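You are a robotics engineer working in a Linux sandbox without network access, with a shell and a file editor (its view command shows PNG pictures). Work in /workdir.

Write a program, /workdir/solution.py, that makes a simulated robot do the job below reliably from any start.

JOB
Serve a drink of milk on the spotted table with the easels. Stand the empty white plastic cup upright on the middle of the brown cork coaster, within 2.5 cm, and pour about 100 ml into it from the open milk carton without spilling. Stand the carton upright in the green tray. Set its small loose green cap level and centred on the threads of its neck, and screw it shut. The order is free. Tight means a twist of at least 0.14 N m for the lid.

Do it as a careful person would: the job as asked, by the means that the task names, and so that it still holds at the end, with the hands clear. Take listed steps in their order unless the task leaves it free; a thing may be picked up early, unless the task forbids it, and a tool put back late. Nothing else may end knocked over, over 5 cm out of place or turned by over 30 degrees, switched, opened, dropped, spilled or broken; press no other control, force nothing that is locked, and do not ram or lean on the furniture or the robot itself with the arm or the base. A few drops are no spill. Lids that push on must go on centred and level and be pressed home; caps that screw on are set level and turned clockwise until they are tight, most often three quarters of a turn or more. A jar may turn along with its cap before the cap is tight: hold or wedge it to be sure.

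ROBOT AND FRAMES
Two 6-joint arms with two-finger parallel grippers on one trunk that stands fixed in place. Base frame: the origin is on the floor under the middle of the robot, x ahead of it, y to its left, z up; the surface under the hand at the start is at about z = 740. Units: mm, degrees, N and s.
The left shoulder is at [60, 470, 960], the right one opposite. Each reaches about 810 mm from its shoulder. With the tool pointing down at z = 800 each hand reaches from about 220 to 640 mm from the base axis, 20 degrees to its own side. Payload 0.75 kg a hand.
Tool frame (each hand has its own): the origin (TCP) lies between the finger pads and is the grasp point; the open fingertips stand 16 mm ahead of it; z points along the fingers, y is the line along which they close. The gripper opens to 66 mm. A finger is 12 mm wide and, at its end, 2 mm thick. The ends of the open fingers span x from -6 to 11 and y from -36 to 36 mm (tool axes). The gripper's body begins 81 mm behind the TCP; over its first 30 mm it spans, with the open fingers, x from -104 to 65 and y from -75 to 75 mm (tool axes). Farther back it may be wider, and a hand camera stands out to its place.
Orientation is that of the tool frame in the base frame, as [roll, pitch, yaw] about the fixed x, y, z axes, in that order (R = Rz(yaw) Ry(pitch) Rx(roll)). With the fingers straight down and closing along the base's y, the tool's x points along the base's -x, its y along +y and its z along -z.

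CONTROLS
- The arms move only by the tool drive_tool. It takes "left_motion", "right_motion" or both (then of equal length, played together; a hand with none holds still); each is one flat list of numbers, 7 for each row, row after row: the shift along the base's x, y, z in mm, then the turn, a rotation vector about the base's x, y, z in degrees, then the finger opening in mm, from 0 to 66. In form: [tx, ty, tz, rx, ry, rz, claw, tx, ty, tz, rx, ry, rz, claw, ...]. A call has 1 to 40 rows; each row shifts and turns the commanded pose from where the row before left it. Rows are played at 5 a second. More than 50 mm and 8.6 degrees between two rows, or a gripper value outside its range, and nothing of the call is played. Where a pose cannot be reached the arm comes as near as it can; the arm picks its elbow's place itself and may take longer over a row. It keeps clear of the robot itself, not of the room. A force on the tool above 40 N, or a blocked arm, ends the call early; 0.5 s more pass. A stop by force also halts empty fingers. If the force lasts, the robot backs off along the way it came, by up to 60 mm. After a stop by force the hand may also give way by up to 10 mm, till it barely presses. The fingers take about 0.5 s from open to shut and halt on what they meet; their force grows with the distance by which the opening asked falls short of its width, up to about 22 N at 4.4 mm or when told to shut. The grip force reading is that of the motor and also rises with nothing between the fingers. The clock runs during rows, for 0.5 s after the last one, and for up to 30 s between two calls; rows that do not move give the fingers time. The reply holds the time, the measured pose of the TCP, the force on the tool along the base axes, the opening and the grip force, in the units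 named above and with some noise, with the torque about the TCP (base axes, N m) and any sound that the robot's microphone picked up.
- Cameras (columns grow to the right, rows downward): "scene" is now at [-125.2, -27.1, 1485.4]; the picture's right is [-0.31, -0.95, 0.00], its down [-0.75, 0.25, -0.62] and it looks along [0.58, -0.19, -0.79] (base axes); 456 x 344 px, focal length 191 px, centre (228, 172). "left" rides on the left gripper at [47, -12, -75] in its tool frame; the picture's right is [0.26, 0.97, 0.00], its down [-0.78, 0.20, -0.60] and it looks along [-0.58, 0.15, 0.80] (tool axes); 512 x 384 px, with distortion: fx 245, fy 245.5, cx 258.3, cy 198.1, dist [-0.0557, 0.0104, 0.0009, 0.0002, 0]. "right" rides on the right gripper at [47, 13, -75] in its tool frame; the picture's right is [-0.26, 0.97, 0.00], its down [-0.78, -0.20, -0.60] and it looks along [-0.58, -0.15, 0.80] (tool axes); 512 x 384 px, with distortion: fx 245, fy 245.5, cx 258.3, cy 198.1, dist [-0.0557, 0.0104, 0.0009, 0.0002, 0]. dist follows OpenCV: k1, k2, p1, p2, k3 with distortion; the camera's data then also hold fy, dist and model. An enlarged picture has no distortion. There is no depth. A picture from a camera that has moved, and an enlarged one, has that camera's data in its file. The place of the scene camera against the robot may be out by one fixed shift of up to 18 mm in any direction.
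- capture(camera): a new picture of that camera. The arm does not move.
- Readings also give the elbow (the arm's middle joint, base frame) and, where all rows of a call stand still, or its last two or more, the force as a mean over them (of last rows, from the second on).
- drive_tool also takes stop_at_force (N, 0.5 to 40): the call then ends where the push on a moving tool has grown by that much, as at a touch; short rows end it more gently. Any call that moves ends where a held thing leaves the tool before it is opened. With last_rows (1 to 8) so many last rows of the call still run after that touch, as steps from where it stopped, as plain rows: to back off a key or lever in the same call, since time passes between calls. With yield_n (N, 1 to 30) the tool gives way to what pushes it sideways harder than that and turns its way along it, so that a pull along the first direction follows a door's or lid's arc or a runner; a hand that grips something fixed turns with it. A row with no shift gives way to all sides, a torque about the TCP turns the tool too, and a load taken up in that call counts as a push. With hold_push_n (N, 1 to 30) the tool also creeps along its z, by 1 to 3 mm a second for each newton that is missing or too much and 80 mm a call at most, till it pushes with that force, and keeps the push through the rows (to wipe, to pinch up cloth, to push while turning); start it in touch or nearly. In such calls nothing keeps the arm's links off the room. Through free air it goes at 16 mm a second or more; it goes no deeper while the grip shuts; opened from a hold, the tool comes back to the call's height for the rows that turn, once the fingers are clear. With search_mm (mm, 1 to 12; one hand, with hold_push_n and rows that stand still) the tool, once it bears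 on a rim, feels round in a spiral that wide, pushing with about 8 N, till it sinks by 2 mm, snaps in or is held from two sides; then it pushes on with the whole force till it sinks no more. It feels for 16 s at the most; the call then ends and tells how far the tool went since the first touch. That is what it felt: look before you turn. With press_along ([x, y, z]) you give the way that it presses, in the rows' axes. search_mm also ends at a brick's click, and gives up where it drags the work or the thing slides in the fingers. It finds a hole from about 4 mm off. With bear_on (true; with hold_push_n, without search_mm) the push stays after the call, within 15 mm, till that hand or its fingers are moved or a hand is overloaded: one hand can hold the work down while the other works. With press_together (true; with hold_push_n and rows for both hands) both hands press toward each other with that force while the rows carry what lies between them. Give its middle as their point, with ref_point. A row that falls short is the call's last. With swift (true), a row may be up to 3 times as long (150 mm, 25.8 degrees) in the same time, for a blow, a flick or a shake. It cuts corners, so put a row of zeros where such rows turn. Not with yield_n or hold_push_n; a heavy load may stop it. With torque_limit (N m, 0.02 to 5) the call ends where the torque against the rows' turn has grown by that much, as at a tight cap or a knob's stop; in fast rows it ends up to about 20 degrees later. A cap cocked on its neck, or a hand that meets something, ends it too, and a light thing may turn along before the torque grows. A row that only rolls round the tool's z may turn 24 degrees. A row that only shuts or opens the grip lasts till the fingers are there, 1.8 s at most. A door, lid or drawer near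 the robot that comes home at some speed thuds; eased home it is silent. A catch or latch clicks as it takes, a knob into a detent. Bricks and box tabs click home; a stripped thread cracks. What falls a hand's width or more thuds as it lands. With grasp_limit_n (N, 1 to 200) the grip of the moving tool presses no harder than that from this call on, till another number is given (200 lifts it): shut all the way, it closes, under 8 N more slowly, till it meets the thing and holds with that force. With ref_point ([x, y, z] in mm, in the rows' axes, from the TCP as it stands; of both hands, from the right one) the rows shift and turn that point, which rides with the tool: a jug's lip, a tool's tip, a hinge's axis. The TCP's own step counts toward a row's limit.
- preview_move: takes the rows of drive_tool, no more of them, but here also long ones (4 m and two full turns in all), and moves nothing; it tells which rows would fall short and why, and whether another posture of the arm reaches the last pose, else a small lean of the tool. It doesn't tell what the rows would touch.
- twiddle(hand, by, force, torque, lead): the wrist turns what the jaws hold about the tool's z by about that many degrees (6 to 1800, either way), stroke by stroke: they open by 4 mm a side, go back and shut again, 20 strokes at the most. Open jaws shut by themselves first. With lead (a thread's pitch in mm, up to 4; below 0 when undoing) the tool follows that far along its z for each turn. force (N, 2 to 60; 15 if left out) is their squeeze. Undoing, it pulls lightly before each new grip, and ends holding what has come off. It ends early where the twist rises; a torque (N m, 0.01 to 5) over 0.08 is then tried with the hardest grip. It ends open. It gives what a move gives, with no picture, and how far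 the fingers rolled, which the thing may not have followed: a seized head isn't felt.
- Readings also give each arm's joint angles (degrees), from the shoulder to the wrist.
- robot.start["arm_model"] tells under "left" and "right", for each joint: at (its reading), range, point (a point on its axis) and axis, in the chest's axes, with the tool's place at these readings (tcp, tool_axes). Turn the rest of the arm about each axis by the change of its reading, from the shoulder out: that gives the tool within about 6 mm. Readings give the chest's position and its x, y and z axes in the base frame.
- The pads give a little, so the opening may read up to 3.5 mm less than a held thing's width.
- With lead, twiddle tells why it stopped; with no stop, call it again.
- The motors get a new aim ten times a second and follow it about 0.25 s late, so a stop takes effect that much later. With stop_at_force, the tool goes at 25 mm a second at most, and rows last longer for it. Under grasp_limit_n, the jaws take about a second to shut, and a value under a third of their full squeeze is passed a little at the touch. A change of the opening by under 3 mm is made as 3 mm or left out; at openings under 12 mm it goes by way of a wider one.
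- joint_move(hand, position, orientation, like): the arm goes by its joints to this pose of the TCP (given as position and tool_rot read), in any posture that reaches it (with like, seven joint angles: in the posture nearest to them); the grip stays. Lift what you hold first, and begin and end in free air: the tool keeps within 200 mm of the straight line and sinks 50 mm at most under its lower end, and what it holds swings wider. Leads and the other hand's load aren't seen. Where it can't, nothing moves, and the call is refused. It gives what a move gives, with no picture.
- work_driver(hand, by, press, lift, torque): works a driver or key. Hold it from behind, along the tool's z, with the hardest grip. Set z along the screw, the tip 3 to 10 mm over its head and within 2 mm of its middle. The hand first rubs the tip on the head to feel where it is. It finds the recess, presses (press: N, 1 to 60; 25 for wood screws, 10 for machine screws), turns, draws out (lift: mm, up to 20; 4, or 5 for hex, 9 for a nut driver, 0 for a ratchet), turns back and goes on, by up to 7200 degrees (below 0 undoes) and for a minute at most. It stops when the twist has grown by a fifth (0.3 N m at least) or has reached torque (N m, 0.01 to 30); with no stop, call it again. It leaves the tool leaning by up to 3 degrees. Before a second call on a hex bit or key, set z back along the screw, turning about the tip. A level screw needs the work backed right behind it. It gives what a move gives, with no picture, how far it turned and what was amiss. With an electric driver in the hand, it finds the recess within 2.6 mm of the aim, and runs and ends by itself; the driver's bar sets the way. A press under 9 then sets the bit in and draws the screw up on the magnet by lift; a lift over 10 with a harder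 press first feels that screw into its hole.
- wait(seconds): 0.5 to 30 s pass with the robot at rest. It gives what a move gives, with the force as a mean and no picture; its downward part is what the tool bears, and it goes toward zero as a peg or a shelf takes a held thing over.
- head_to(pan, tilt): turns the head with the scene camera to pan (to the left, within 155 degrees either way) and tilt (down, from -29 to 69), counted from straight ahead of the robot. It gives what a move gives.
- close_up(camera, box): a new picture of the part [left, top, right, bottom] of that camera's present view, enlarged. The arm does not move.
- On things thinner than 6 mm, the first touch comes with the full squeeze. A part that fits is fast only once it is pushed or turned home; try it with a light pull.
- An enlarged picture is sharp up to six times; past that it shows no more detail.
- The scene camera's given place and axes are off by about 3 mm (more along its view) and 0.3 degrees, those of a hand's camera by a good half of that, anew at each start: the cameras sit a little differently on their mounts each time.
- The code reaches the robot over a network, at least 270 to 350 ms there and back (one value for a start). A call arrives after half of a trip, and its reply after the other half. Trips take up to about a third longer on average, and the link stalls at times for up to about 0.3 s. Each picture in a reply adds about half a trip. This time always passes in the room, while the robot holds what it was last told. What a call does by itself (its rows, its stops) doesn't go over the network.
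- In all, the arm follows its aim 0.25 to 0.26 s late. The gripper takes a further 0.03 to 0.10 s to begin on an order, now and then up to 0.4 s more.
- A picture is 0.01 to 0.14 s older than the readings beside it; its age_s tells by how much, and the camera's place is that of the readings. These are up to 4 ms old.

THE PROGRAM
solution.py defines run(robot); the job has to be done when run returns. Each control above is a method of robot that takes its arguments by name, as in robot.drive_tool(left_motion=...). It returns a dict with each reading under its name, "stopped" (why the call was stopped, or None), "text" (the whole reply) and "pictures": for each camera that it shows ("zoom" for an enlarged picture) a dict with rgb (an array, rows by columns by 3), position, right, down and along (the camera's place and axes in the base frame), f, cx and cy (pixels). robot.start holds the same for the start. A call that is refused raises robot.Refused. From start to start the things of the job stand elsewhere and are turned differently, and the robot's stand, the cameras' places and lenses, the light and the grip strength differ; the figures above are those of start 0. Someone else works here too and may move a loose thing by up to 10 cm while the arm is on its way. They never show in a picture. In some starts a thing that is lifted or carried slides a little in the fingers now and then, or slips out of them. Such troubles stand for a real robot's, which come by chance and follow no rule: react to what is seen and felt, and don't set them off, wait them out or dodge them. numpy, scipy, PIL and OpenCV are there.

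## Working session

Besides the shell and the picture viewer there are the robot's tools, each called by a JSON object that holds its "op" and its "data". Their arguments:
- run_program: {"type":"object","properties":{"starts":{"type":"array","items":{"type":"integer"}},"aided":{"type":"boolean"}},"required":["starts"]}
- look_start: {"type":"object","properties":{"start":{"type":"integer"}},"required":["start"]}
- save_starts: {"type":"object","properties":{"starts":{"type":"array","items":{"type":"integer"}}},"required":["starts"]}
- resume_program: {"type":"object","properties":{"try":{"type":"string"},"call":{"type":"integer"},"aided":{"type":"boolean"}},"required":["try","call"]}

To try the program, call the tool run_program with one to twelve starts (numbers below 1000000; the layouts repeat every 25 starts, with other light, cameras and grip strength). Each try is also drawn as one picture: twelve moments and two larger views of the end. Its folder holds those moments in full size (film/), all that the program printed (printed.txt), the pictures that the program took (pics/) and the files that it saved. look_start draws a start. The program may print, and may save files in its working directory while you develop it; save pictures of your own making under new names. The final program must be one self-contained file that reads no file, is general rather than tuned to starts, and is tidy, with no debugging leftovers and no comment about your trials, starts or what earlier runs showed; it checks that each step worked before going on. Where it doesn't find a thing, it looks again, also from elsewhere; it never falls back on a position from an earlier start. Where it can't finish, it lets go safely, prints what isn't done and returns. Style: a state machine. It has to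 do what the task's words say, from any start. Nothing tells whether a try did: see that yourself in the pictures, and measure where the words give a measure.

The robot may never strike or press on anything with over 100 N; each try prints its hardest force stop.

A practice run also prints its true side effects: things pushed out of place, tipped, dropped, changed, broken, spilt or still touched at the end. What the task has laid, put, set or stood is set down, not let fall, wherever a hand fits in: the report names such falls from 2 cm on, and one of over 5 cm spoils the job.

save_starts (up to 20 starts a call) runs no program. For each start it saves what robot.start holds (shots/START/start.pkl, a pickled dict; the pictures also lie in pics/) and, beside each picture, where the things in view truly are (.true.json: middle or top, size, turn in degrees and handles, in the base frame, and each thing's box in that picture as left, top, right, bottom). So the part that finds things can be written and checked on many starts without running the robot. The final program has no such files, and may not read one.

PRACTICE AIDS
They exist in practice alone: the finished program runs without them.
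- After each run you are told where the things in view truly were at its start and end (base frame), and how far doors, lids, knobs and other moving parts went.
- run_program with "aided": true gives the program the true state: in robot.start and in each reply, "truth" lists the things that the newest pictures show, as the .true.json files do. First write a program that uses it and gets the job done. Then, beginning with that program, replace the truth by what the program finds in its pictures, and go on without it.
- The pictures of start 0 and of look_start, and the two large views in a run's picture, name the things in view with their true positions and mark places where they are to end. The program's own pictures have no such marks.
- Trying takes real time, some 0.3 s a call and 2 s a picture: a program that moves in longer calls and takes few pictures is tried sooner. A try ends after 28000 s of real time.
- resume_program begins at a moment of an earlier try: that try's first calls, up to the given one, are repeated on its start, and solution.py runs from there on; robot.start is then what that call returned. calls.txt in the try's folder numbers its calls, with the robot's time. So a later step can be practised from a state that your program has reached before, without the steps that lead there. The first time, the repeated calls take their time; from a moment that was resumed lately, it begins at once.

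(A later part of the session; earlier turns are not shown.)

```bash
cd /workdir; cat src/45_milk.py src/50_plan.py
```

```text
# ---------------------------------------------------------------- the milk in the cup

def wall_radius(height):
    return 22.0 + 12.0 * height / CUP_HEIGHT


def volume_at(level):
    """Millilitres that fill the cup to a height above its foot."""
    floor = 2.0
    low, high = wall_radius(floor), wall_radius(level)
    return np.pi / 3000 * max(level - floor, 0) * (low ** 2 + low * high + high ** 2)


def far_wall(cup, eye, heights):
    """Points on the part of the inner wall that faces the eye, in rows of equal height."""
    angles = np.radians(heading_of(cup.p - eye) + np.linspace(-40, 40, 41))
    radii = wall_radius(heights)[:, None]
    return cup.p + np.stack([radii * np.cos(angles), radii * np.sin(angles), heights[:, None] + 0 * angles], -1)


class Gauge:
    """Reads the milk's level on the cup's far wall: an edge, bright below, that the empty cup did not have."""

    HEIGHTS = np.arange(76, 2, -0.5)

    def __init__(self, cup, view, hiders):
        self.empty, self.seen = self.unroll(cup, view, hiders)

    def unroll(self, cup, view, hiders):
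        """The wall's brightness by height and angle, and where it is in sight."""
        eye = view.pose.p
        wall = far_wall(cup, eye, self.HEIGHTS)
        pixels = view.project(wall)
        at_rim = view.on_level(pixels, cup.p[2] + CUP_HEIGHT)
        colour = view.sample(pixels)
        seen = (length((at_rim - cup.p)[..., :2]) < CUP_RADIUS - 2.5) & ~hidden(view, wall, hiders) & (colour.max(-1) > 35)
        return cv2.GaussianBlur(logs(colour).mean(-1), (0, 0), 1.5), seen

    def read(self, cup, view, hiders):
        """Millilitres in the cup; 0 while no level shows."""
        light, seen = self.unroll(cup, view, hiders)
        rise = light[6:] - light[:-6] - np.maximum(self.empty[6:] - self.empty[:-6], 0) * (self.seen[6:] & self.seen[:-6])
        rise = np.ma.masked_array(rise, ~(seen[6:] & seen[:-6]))
        edge = np.where(rise.count(1) >= 10, np.ma.median(rise, 1).filled(0), 0)
        row = np.argmax(edge)
        return volume_at(self.HEIGHTS[row + 3]) if edge[row] > 0.07 else 0.0


# ---------------------------------------------------------------- planning

class Grasp:
    """A way to hold a thing: the tool's pose and the way out in the thing's frame, and what the fingers do.

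    On the way in, the hand's camera looks at `shape` before it goes to each of the `stops`: a part
    of the way, and how exactly to stand there. A thing that slides by more than `give` is taken anew.
    """

    def __init__(self, kind, tool, way, opening, force, widths, penalty, stops, shape=None):
        self.kind, self.tool, self.way = kind, tool, np.array(way, float)
        self.stops, self.shape, self.depth_doubt = stops, shape or kind, 2.0 * (kind is CARTON)
        self.give, self.sway = {CARTON: (14.0, 2.0), CUP: (16.0, 1.2), CAP: (3.5, 0.5)}[kind]
        self.opening, self.force, self.widths, self.penalty = opening, force, widths, penalty
        self.before = tool.shifted(way)

    def holds(self, opening):
        return self.widths[0] < opening < self.widths[1]


def rim_grasp(side, pitch, flipped):
    """A pinch of the cup's wall, leaning with it."""
    tool = Pose((-3, side * 31.5, 67), turn([-side * 6.5, 0, 0]) @ aimed((0, 0, 0), 0, pitch, flipped).R)
    return Grasp(CUP, tool, -58 * tool.R[:, 2], 32, 14, (0.8, 12), 0.2 * (80 - pitch) + 2 * (not flipped), ((0.6, 2.5), (0, None)))


TOP_GRASPS = [Grasp(CARTON, aimed((0, 0, 165), 0, pitch, flipped), (0, 0, 65), 66, 200, (54, 63.5),
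                    0.12 * abs(pitch - 75) + 1.5 * (not flipped), ((0.85, None), (0.75, 0.9), (0.45, None), (0, None)))
              for pitch, flipped in product((72, 88, 55, 38), (True, False))]
SIDE_GRASPS = [Grasp(CARTON, aimed((-7, 0, 97), 0, pitch), (-62, 0, 15), 66, 200, (54, 63.5), 0.1 * pitch, ((1, 1.3), (0.65, None), (0, None)), CARTON_BODY)
               for pitch in (5, 17, 29)]
RIM_GRASPS = [rim_grasp(*choice) for choice in product((1, -1), (80, 62), (True, False))]
CAP_GRASPS = [Grasp(CAP, aimed((0, 0, 17.5), 0, 90), (0, 0, 40), 44, 19, (24, 30), 0, ((0.4, 1.2), (0, 1.2)))]

Load = namedtuple("Load", "grasp hold origin")
Pick = namedtuple("Pick", "merit arm grasp pose before at")
Slide = namedtuple("Slide", "merit poses end")
Carry = namedtuple("Carry", "merit slide poses end")
Pour = namedtuple("Pour", "merit bonus heading side ready")

READY_TILT, FIRST_TILT, LAST_TILT = 66.0, 77.0, 110.0
CAP_HEADINGS = (15, -10, 40)
BENDS = [(0, 0.5), (70, 0.5), (-70, 0.5), (0, 0.15), (0, 0.85), (140, 0.5), (-140, 0.5)]
CARTON_SKIN = np.concatenate([np.linspace(a, b, 12) for z in (0, *range(112, 193, 8))
                              for a, b in zip(rectangle(45, 30.5, z), np.roll(rectangle(45, 30.5, z), 1, 0))])


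def best_of(options, enough=GOOD):
    """The first option that is good enough, else the best that will do at all, else None."""
    best = None
    for option in options:
        if option is not None and option[0] > (best[0] if best else LEAST):
            best = option
            if option[0] >= enough:
                break
    return best


def plan_picks(room, arms, pose, grasps):
    """All ways to take a thing where it stands, the best first. `pose` in each is turned to suit the grasp."""
    kind, picks = grasps[0].kind, []
    near = kind.name, "neck", "coaster", "carton" if pose.p[2] > TABLE + CARTON_TOP else "table"
    for arm, grasp, yaw in product(arms, grasps, range(0, 360, 20 if kind.round else 180)):
        thing = pose @ Pose(R=about_z(yaw))
        for q in arm.postures(thing @ grasp.before):
            path = arm.line(q, thing @ grasp.tool, step=24)
            merit = room.merit(arm, path, grasp.opening, near=near)
            if merit > LEAST:
                picks.append(Pick(merit, arm, grasp, thing, q, path[-1]))
    return sorted(picks, key=lambda pick: pick.grasp.penalty - pick.merit - 0.03 * pick.arm.ease(pick.at))


def lifting(arm, q):
    """How easily the arm lifts the carton from a posture."""
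    rise = arm.line(q, arm.tool(q).shifted(45 * UP), step=24)
    return arm.reserve(rise + [rise[-1] - (0, 1, 0, 0, 0, 0)]) if rise else -np.inf


def plan_slide(room, arm, q, load, other):
    """How to draw a carton that stands too far out over the table, until the arm can lift it; or None."""
    start = arm.tool(q)

    def ways():
        yield Slide(lifting(arm, q), [], q)
        for distance, swerve in product((35, 70, 105), (0, 25, -25, 50, -50)):
            end = start.shifted(distance * about_z(heading_of(arm.chain.shoulder - start.p) + swerve)[:, 0] + 3 * UP)
            path = arm.line(q, end, step=24)
            if path:
                skin = [arm.tool(stop).apply(load) for stop in (path[len(path) // 2], path[-1])]
                yield Slide(min(room.merit(arm, path, 60, near=("table",), other=other), room.floor_gap(np.concatenate(skin)),
                                arm.reserve(path, lifted=False), lifting(arm, path[-1])), [end], path[-1])

    return best_of(ways(), FAIR)


def plan_carry(room, arm, q, kind, hold, goal, other=None):
    """The lowest clear way for a held thing to a goal pose; `hold` is the tool's pose in the thing's frame."""
    load, slide = hold.local(surface(kind)), Slide(AMPLE, [], q)
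    if kind is CARTON and arm.tool(q).apply(load)[:, 2].min() < TABLE + 15:
        slide = plan_slide(room, arm, q, load, other)
        if slide is None:
            return None
    ends = arm.tool(slide.end), goal @ hold
    across = np.cross(UP, ends[1].p - ends[0].p)
    across /= max(length(across), 1e-9)
    had = room.gaps(arm, [slide.end], 60, load, near=("table", "coaster"))[0]

    def ways():
        for height in (22, 45, 72, 108, 150, 228):
            high, over = (end.shifted(max(0, TABLE + height - end.apply(load)[:, 2].min()) * UP) for end in ends)
            rise = arm.line(slide.end, high, step=24)
            for bend, turned in BENDS if rise and arm.postures(over) else ():
                middle = Pose((high.p + over.p) / 2 + bend * across, high.towards(over, turned).R)
                way = arm.line(rise[-1], middle, over, step=24)
                merit = room.merit(arm, way, 60, load, other=other, had=had)
                fall = merit > LEAST and arm.line(way[-1], ends[1], step=24)
                if fall:
                    merit = min(merit, slide.merit, room.merit(arm, rise + fall, 60, near=("table", "coaster"), other=other),
                                arm.reserve(rise + way + fall) if kind is CARTON else AMPLE)
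                    yield Carry(merit, slide.poses, [high, middle, over], fall[-1])

    return best_of(ways(), min(GOOD + 2, slide.merit))


def in_tray(tray, carton, margin=0.0):
    return bool(np.all(np.abs(tray.local(CARTON.corners(carton))[:, :2]) < np.array([100, 80]) - margin))


def tray_spots(tray, most_yaw=105):
    """Poses for the carton that leave room to the tray's walls."""
    for yaw, x, y in product(range(0, most_yaw + 1, 15), (0, -18, 18, -36, 36), (0, -15, 15, -30, 30)):
        spot = standing(*(tray.p[:2] + (x, y)), TABLE + TRAY_FLOOR, yaw)
        if in_tray(tray, spot, 12):
            yield spot


def table_spots(room, at):
    """Poses for the carton on the table between tray and coaster, out of the cup's way."""
    room, skin = room.changed(CARTON), surface(CARTON)
    across = np.linspace(at[TRAY].p, at[COASTER].p, 21)[8:15, :2]
    for yaw, x in product(range(0, 106, 15), (0, -30, 30, -60, 60, -90, 90, -120)):
        spots = [standing(*(place + (x, 0)), TABLE, yaw) for place in across]
        spots = [spot for spot in spots if room.floor_gap(spot.apply(skin)) > GOOD - 2 and length((spot.p - at[CUP].p)[:2]) > 130]
        yield from spots[:1] + spots[2:][-1:]


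def spout(cup, pour, tilt):
    """The tilted carton's pose: its lip over the cup, its body just clear of the rim and well above the table."""
    R = about_z(pour.heading) @ about_y(tilt) @ about_z(-pour.side)
    lip = LIP_RADIUS * about_z(pour.side)[:, 0] + NECK_TOP * UP
    pose = Pose(cup.p - 8 * about_z(pour.heading)[:, 0] - R @ lip, R)
    points = pose.apply(CARTON_SKIN) - cup.p
    off_rim = np.maximum(length(points[:, :2]) - CUP_RADIUS - 6, 0)
    return pose.shifted(max(np.max(CUP_HEIGHT + 10 - 1.5 * off_rim - points[:, 2]), 70 - points[:, 2].min()) * UP)


def shadowed(eye, points, balls):
    """Which points have a ball in their line of sight."""
    return np.any(length(np.cross(balls[:, None, :3] - eye, unit(points - eye))) < balls[:, 3:] + 3, 0)


def plan_pours(room, arm, hold, cup, scene):
    """All ways to tilt the carton over the cup with the milk's level in view, the best first.

    The bonus goes to a short fall of the milk, and to a carton whose top the scene camera sees.
    """
    load, eye, pours = hold.local(surface(CARTON)), scene.pose.p, []
    wall = far_wall(cup, eye, np.array([35.0, 52.0])).reshape(-1, 3)
    for heading, side in product(range(40, 290, 10), (90, -90, 75, -75, 60, -60)):
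        pour = Pour(0, 0, heading, side, None)
        for q in arm.postures(spout(cup, pour, READY_TILT) @ hold):
            poses = [spout(cup, pour, tilt) for tilt in (FIRST_TILT, 92, LAST_TILT)]
            blocked = np.any([hidden(scene, wall, [CARTON.corners(pose, 4)]) for pose in poses], 0)
            path = arm.line(q, *[pose @ hold for pose in poses], step=24) if blocked.mean() < 0.4 else None
            merit = room.merit(arm, path, 60, load, near=("cup",))
            if merit > LEAST:
                balls = np.concatenate([arm.balls(stop, 60) for stop in (path[-1], path[-4])])
                blocked |= shadowed(eye, wall, balls)
                top = poses[1].apply(circle(30, CARTON_TOP, 12))
                seen = (1 - shadowed(eye, top, balls).mean()) * (poses[1].R[:, 2] @ unit(eye - top[0]) > 0.12)
                fall = poses[1].apply(NECK_TOP * UP)[2] - LIP_RADIUS - cup.p[2] - CUP_HEIGHT
                pours.append(Pour(min(merit, arm.reserve(path + path[::-1]), AMPLE - 45 * blocked.mean()),
                                  0.2 * (56 - fall) + 2.5 * seen, heading, side, q))
    return sorted((pour for pour in pours if pour.merit > LEAST), key=lambda pour: -worth(pour, AMPLE) - 0.02 * pour.merit)


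def worth(pour, merit):
    return min(pour.merit, merit, GOOD) + pour.bonus


def plan_way_to_pour(room, arm, q, hold, cup, pours):
    """The best of the pours that the carton can be carried to from posture q, as (merit, pour, carry), or None."""
    def ways():
        for pour in [pour for pour in pours if pour.ready[4] * q[4] > 0][:5]:
            carry = plan_carry(room, arm, q, CARTON, hold, spout(cup, pour, READY_TILT))
            if carry and np.abs(carry.end - pour.ready).max() < 5:
                yield worth(pour, carry.merit), pour, carry

    return best_of(ways())


def plan_serving(room, arm, spots, cup, scene, reach=lambda spot: (AMPLE,)):
    """A side pick of the carton, at one of the spots, that leads to a pour: (merit, pick, how it gets there), or None."""
    empty = room.changed(CARTON).changed(CUP, cup)
    pours = {grasp: plan_pours(empty, arm, grasp.tool, cup, scene) for grasp in SIDE_GRASPS}

    def promise(pick):
        return min(pick.merit, max((worth(pour, AMPLE) for pour in pours[pick.grasp] if pour.ready[4] * pick.at[4] > 0), default=0))

    def ways():
        picks = [pick for spot in spots for pick in plan_picks(empty.changed(CARTON, spot), [arm], spot, SIDE_GRASPS) if promise(pick)]
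        for pick in sorted(picks, key=lambda pick: pick.grasp.penalty - min(promise(pick), lifting(arm, pick.at)) - 0.03 * arm.ease(pick.at))[:60]:
            move = reach(pick.pose)
            if move:
                way = plan_way_to_pour(empty, arm, pick.at, pick.grasp.tool, cup, pours[pick.grasp])
                yield way and (min(pick.merit, move[0], way[1].merit, way[2].merit), pick, move)

    return best_of(islice(ways(), 15))


def plan_move(room, picks, goals, other=None):
    """The best pick and the goal to which it carries a thing, as (merit, pick, goal), or None."""
    def ways():
        for pick in picks:
            arm, grasp, empty = pick.arm, pick.grasp, room.changed(pick.grasp.kind)
            for goal in goals(pick.pose):
                for q in arm.postures(goal @ grasp.before):
                    merit = q[4] * pick.at[4] > 0 and empty.merit(arm, arm.line(q, goal @ grasp.tool, step=24), near=("table", "coaster"))
                    if merit > LEAST:
                        carry = plan_carry(empty, arm, pick.at, grasp.kind, grasp.tool, goal, other)
                        yield carry and (min(pick.merit, carry.merit, merit), pick, goal)

    return best_of(islice(ways(), 8))


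def carton_picks(room, arms, pose):
    """The ways to take the carton and move it, best from above."""
    picks = plan_picks(room, arms, pose, TOP_GRASPS) + plan_picks(room, arms, pose, SIDE_GRASPS)
    merits = {id(pick): plan_slide(room.changed(CARTON), pick.arm, pick.at, pick.grasp.tool.local(surface(CARTON)), None) for pick in picks}
    return sorted((pick for pick in picks if merits[id(pick)]), key=lambda pick: -min(merits[id(pick)].merit, pick.merit, GOOD))


def either_way(spots):
    return [spot @ Pose(R=about_z(yaw)) for spot in spots for yaw in (0, 180)]


def plan_staging(room, arms, at, cup, scene):
    """A move of the carton to where the right hand can take it to pour: (merit, pick, goal), or None."""
    picks = carton_picks(room, arms, at[CARTON])
    plans = (plan_serving(room, arms[0], spots, cup, scene, lambda spot: plan_move(room, picks, lambda _: either_way([spot])))
             for spots in (tray_spots(at[TRAY]), table_spots(room, at)))
    serving = best_of(plans, FAIR + 2)
    return serving and (serving[0], *serving[2][1:])


def plan_storing(room, arms, at):
    """Any move of the carton into the tray: (merit, pick, goal), or None."""
    spots = either_way(tray_spots(at[TRAY], 165))
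    return plan_move(room, carton_picks(room, arms, at[CARTON]), lambda pose: sorted(spots, key=lambda spot: abs(wrap(spot.yaw - pose.yaw)))[::5])


def over_neck(carton):
    """Poses for the cap from which it goes straight down onto the neck."""
    return [standing(*carton.apply((NECK_TOP + 20) * UP), heading) for heading in CAP_HEADINGS]


def waiting_places(tray):
    """Poses in which the cap waits, beside the tray, while the carton is stood there."""
    return [standing(*(tray.p + offset), heading) for offset in ((-20, 200, 275), (20, 150, 310)) for heading in CAP_HEADINGS]


def capping_merit(room, arms, carton, q):
    """How much room the left hand has to turn the cap while the right one holds the carton in posture q."""
    right, left = arms
    above = left.postures(over_neck(carton)[0] @ CAP_GRASPS[0].tool)
    if not above:
        return -np.inf
    seated = left.chain.solve(left.chain.tool(above[0]).shifted(-25 * UP), above[0])
    rolls = [np.r_[seated[:5], roll] for roll in range(-180, 180, 20)]
    return min(room.gaps(left, rolls, 38, near=("carton", "neck"), other=right.balls(q, 60)).min(), 2 * left.ease(above[0]))


def plan_standing(room, arms, tray, start, grasp, hold, other):
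    """A carry of the carton from the posture `start` to where in the tray it can be capped: (merit, carry, spot), or None."""
    right, room, stands = arms[0], room.changed(CARTON), []
    for spot in tray_spots(tray):
        there = room.changed(CARTON, spot)
        for q in right.postures(spot @ hold):
            merit = there.merit(right, right.line(q, (spot @ hold).shifted(spot.R @ grasp.way), step=24), near=("carton", "table"))
            if merit > LEAST and q[4] * start[4] > 0:
                merit = min(merit, capping_merit(there, arms, spot, q), right.reserve([q, q]), GOOD + 6)
                stands.append((merit + 0.03 * right.ease(q), merit, spot))
    stands = sorted((stand for stand in stands if stand[1] > LEAST), key=lambda stand: -stand[0])[:12]
    ways = ((merit, plan_carry(room, right, start, CARTON, hold, spot, other), spot) for _, merit, spot in stands)
    return best_of((carry and (min(merit, carry.merit), carry, spot) for merit, carry, spot in ways),
                   min(GOOD, max((stand[1] for stand in stands), default=0)) - 2)
```

```bash
cd /workdir; cat src/60_skills.py; cat tools/ed.py tools/b.sh
```

```text
# ---------------------------------------------------------------- looking and handling

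class Eyes:
    """Keeps track of where the things stand."""

    SURE = {CARTON: 0.55, CUP: 0.5, TRAY: 0.35, COASTER: 0.35, CAP: 0.55}

    def __init__(self, robot):
        self.robot, self.cloth, self.at = robot, Cloth(), {}
        self.arms = self.right, self.left = Arm(robot, "right"), Arm(robot, "left")
        self.scene = self.furniture = None

    @property
    def room(self):
        room = self.furniture
        for kind, pose in self.at.items():
            room = room.changed(kind, pose)
        return room

    def zoom(self, point, radius):
        reply = self.robot.close_up(camera="scene", box=self.scene.box(np.array(point, float), radius))
        return View(reply["pictures"]["zoom"]).placed(self.scene.pose)

    def zoom_on(self, kind, pose):
        return self.zoom(pose.apply(kind.level * UP), length(kind.half[:2]))

    def overview(self):
        return [self.zoom((430, y, TABLE), 250) for y in (260, -260)]

    def sight(self, arm):
        """A picture from a hand's camera, by which its readings are corrected as well."""
        picture = self.robot.capture(camera=arm.side)["pictures"][arm.side]
        if not arm.load or arm.load.grasp.kind is CAP:
            arm.sight(picture, self.cloth)
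        return arm.view(picture)

    def hiders(self, kind, arms=True):
        """The tall things that may stand in front of this one, and the arms that hang over it."""
        poses = {**{arm.load.grasp.kind: arm.carried for arm in self.arms if arm.load}, **self.at}
        taller = {CARTON: (), CUP: (CARTON,)}.get(kind, (CARTON, CUP))
        hulls = [hull for arm in self.arms if arms for hull in arm.hulls()] + [self.furniture.brink] * arms
        return hulls + [tall.corners(poses[tall], 1) for tall in taller if tall in poses]

    def in_sight(self, kind):
        """The share of a thing's outline that nothing hides from the scene camera."""
        outline = self.at[kind].apply(silhouette(kind.parts[0][0], self.scene, self.at[kind])[0])
        return 1 - hidden(self.scene, outline, self.hiders(kind)).mean()

    def level(self, kind, pose):
        """The height on which a thing stands at that place."""
        for support, top in ((TRAY, TRAY_FLOOR), (COASTER, COASTER_HEIGHT)):
            if kind not in (TRAY, COASTER) and support in self.at:
                if np.all(np.abs(self.at[support].local(pose.p)[:2]) < support.half[:2]):
                    return TABLE + top
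        return TABLE

    def confirm(self, kind, guess, enough, view=None):
        """Takes the thing's pose from a close view of the guessed place, if enough of its outline shows there."""
        pose = standing(*guess.p[:2], self.level(kind, guess), guess.yaw)
        pose, share = kind.fit(pose, [view or self.zoom_on(kind, pose)], hiders=self.hiders(kind, view is None))
        if share > enough:
            self.at[kind] = pose
        return share > enough

    def search(self, kind, views, by_hand=False):
        """Looks for a thing all over the table or, if it had a place, round that."""
        def possible(points):
            near = length((points - self.at[kind].p)[..., :2]) < 140 if kind in self.at else True
            return near & self.furniture.vacant(points)

        found = kind.search(views, self.hiders(kind, not by_hand), possible)
        return found is not None and self.confirm(kind, found[0], self.SURE[kind], views[0] if by_hand else None)

    def find(self, kind):
        """Looks for a thing where it was, then elsewhere. One that can't be seen there is taken to have stayed."""
        sight = self.in_sight(kind) if kind in self.at else None
        if sight and sight > 0.3 and self.confirm(kind, self.at[kind], (self.SURE[kind] + 0.12) * min(sight / 0.8, 1)):
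            return True
        return self.search(kind, self.overview()) or sight is not None and sight < 0.45

    def still_there(self, kind):
        """Raises if the thing is seen elsewhere than it was; tells whether it was found at all."""
        before, found = self.at[kind], self.find(kind)
        if length(self.at[kind].p - before.p) > 8:
            raise Trouble(f"the {kind.name} has been moved")
        return found

    def check_load(self, arm):
        """Makes sure that the hand still has its load, and learns from the hand's camera how that lies in the fingers."""
        grasp = arm.load.grasp
        if not arm.holds:
            raise Trouble(f"the {grasp.kind.name} has slipped out")
        view = self.sight(arm)
        if grasp in SIDE_GRASPS:
            pose, share = CARTON_BODY.fit(arm.carried, [view], (6, 2, 0, 0, 6, 0))
            pose = pose if share > 0.25 else arm.carried
            arm.learn(pose @ Pose(-flap_shift(view, pose) * UP))
        else:
            pose, share = grasp.kind.refit(arm.carried, view, (4, 4, 4, grasp.sway, grasp.sway, 2 * (not grasp.kind.round)))
            arm.learn(pose if share > 0.4 else arm.carried)

    def check_carton(self, arm, view):
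        """Learns from afar how far the carton has slid lengthwise, which its long edges don't tell the hand's camera.

        Along the line of sight the likeliest place is taken. What is left across the carton lies with the arm's readings.
        """
        expected, top = arm.carried, CARTON_TOP * UP
        pose, share = CARTON.refit(expected, view, (3, 3, 6, 0.5, 0.5, 0.5), arm.hulls())
        shift, sight = expected.local(pose.apply(top)) - top, top - expected.local(view.pose.p)
        weighted = sight * (1, 1, 0.1)
        shift -= sight * (weighted @ shift) / (weighted @ sight)
        if share > 0.27:
            arm.learn(expected @ Pose(shift[2] * UP))
        if share > 0.6 and length(shift[:2]) > 2:
            arm.align(expected.R[:, :2] @ shift[:2])


class Hands(Eyes):
    """Moves the arms about, takes things and sets them down."""

    PARKING = {"right": (250, -560, 1080), "left": (230, 400, 1080)}
    LOOKOUTS = {"right": [(320, -260, 1040), (240, -80, 1020)], "left": [(220, 220, 1040), (260, 80, 1020)]}

    def other(self, arm):
        """The other arm and its load, as balls."""
        other = self.left if arm is self.right else self.right
        aloft = other.load and other.load.grasp.kind not in self.at
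        load = other.carried.apply(surface(other.load.grasp.kind)) if aloft else np.zeros((0, 3))
        return np.r_[other.balls(other.q, other.opening), np.c_[load, np.full(len(load), 5.0)]]

    def free(self):
        return [arm for arm in self.arms if not arm.load]

    @staticmethod
    def swing(arm, q):
        """Goes straight to a posture; rows can't steer a straight wrist, so that stretch is left to joint moves."""
        path = np.linspace(arm.q, q, 30)
        straight = np.flatnonzero(abs(path[:, 4]) < 16)
        if len(straight):
            first, last = max(straight[0] - 1, 0), min(straight[-1] + 1, len(path) - 1)
            if first:
                arm.follow(path[:first + 1], 1.15)
            for stop in np.linspace(path[first], path[last], int(np.abs(path[last] - path[first])[:3].max() / 35) + 2)[1:]:
                arm.jump(stop)
            path = path[last:]
        if len(path) > 1:
            arm.follow(path, 1.15)

    def travel(self, arm, goal, target=None):
        """Takes an empty hand to a posture. Bound for a `target`, it stops short to check on that and on its readings."""
        route = self.room.route(arm, goal, self.other(arm))
        if route is None:
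            raise Trouble("no free way for the arm")
        for q in route[:-1]:
            self.swing(arm, q)
        if target:
            pose, there = arm.tool(goal), arm.balls(goal, 0)[:, :3]
            far = [q for q in np.linspace(arm.q, goal, 60)[5:] if length(arm.balls(q, 0)[:, :3] - there).max() > 70]
            if far:
                self.swing(arm, far[-1])
                self.sight(arm)
                goal = arm.chain.solve(pose.shifted(-arm.error[6:]), goal)
            if self.at[target].p[2] < TABLE + CARTON_TOP:
                self.still_there(target)
        self.swing(arm, goal)

    def hover(self, arm, point):
        """Takes an empty hand, pointing down, to a place high above the table."""
        pose = aimed(point, 0, 90)
        if length(arm.pose.gap(pose)) > 30:
            self.travel(arm, max(arm.postures(pose), key=lambda q: q[4]))

    def park(self):
        for arm in self.free()[::-1]:
            self.hover(arm, self.PARKING[arm.side])

    def look_round(self, kind):
        """Looks for a thing with the free hands' cameras."""
        for arm in (self.free() if kind is not CAP else self.free()[::-1]):
            for point in self.LOOKOUTS[arm.side]:
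                self.hover(arm, point)
                if self.search(kind, [self.sight(arm)], by_hand=True):
                    return self.park()
            self.park()
        raise Trouble(f"the {kind.name} can't be found")

    def aim(self, arm, grasp, pose):
        """The pose of a thing as the hand's camera sees it from close by."""
        kind, view = grasp.kind, self.sight(arm)
        seen, share = grasp.shape.fit(pose, [view], (5, 5, grasp.depth_doubt, 0, 0, 2 * (not kind.round)), (9, 6, 4, 2.5, 1.5, 1.5))
        if share < 0.35:
            raise Trouble(f"the {kind.name} is not in front of the hand")
        return seen

    def take(self, pick):
        """Grips a thing where it stands. A grasp that fails ranks lower from then on."""
        arm, grasp, pose = pick.arm, pick.grasp, pick.pose
        arm.claw = grasp.opening
        grasp.penalty += 5
        self.travel(arm, pick.before, grasp.kind)
        arm.exit = arm.pose, grasp.opening
        for part, within in grasp.stops:
            pose = self.aim(arm, grasp, pose)
            stop = pose @ grasp.tool.shifted(part * grasp.way)
            arm.go(stop, speed=0.35, within=within)
            if length(arm.pose.p - stop.p) > 7.5:
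                raise Trouble(f"the fingers did not get round the {grasp.kind.name}")
        arm.grip(0, grasp.force)
        if not grasp.holds(arm.opening):
            raise Trouble(f"the {grasp.kind.name} is not between the fingers")
        grasp.penalty -= 5
        arm.load, arm.exit, self.at[grasp.kind] = Load(grasp, pose.inverse() @ arm.pose, pose), None, pose

    def check_hold(self, arm):
        self.check_load(arm)
        if arm.load.grasp in SIDE_GRASPS:
            self.check_carton(arm, self.zoom_on(CARTON, arm.carried))

    def carry(self, arm, carry):
        """Lifts the load and carries it on; one that doesn't come up well is put back."""
        kind, slide = arm.load.grasp.kind, arm.slide
        stood = self.at.pop(kind, None)
        for pose in carry.slide:
            arm.go(pose, speed=0.25, free=False)
        if stood:
            arm.load = arm.load._replace(origin=standing(*arm.carried.p[:2], self.level(kind, arm.carried), arm.carried.yaw))
        arm.go(carry.poses[0], speed=0.4, within=5)
        weak = arm.pose.p[2] < carry.poses[0].p[2] - 10
        if weak:
            arm.strength = min(arm.strength, arm.burden(arm.q)) - 0.3
            arm.relax()
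        self.check_hold(arm)
        if stood and kind is not CAP and (weak or arm.slipping):
            self.set_down(arm, arm.load.origin)
            self.release(arm)
            raise Trouble(f"the {kind.name} did not come up with the hand")
        arm.go(*[pose.shifted(max(arm.slide - slide, 0) * UP) for pose in carry.poses[1:]], speed=0.7)
        self.check_hold(arm)

    def carry_to(self, arm, goals):
        """Carries the load to above the first goal that there is a good way to; returns that goal."""
        grasp, hold, _ = arm.load
        room = self.room.changed(grasp.kind)
        ways = ((plan_carry(room, arm, arm.q, grasp.kind, hold, goal, self.other(arm)), goal) for goal in goals)
        best = best_of(carry and (carry.merit, carry, goal) for carry, goal in ways)
        if best is None:
            raise Trouble(f"no free way for the {grasp.kind.name}")
        self.carry(arm, best[1])
        return best[2]

    def set_down(self, arm, goal):
        """Lowers the load onto a place below it. The carton is felt to stand; a light thing would give way first."""
        kind, tool = arm.load.grasp.kind, goal @ arm.load.hold
        arm.go(tool.shifted(9 * UP), speed=0.35)
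        if kind is not CARTON:
            arm.go(tool.shifted(-0.5 * UP), speed=0.25, free=False)
        elif not arm.lower(arm.carried.p[2] - goal.p[2], 5.0):
            raise Trouble("the carton finds nothing to stand on")
        arm.relax()
        self.at[kind] = standing(*arm.carried.p[:2], goal.p[2], arm.carried.yaw)

    def release(self, arm):
        """Opens the hand and backs it out the way it came."""
        if arm.load:
            grasp = arm.load.grasp
            arm.load, arm.exit = None, (arm.pose @ grasp.tool.inverse() @ grasp.before, grasp.opening)
        if arm.exit:
            (pose, opening), arm.exit = arm.exit, None
            arm.grip(opening)
            arm.go(pose, speed=0.4)
def sub(p,a,b,n=1):
    p='/workdir/'+p; s=open(p).read(); assert a in s,(p,a); assert n==0 or s.count(a)==n,(p,a,s.count(a)); open(p,'w').write(s.replace(a,b))
G,C,T,A,RM,M,P,S,J,DV=['src/10_geometry.py','src/20_cameras.py','src/25_things.py','src/30_arm.py','src/40_room.py','src/45_milk.py','src/50_plan.py','src/60_skills.py','src/70_job.py','exp/dev.py']
def between(p,a,b,new):
    s=open('/workdir/'+p).read(); i=s.index(a); j=s.index(b,i+1) if b else len(s); open('/workdir/'+p,'w').write(s[:i]+new+s[j:])
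#!/bin/bash
cd /workdir; cat src/[0-8]*.py exp/dev.py "$@" > solution.py
python -c "
import runpy; d=runpy.run_path('solution.py'); assert 'run' in d and 'main' in d; print('built')"
```

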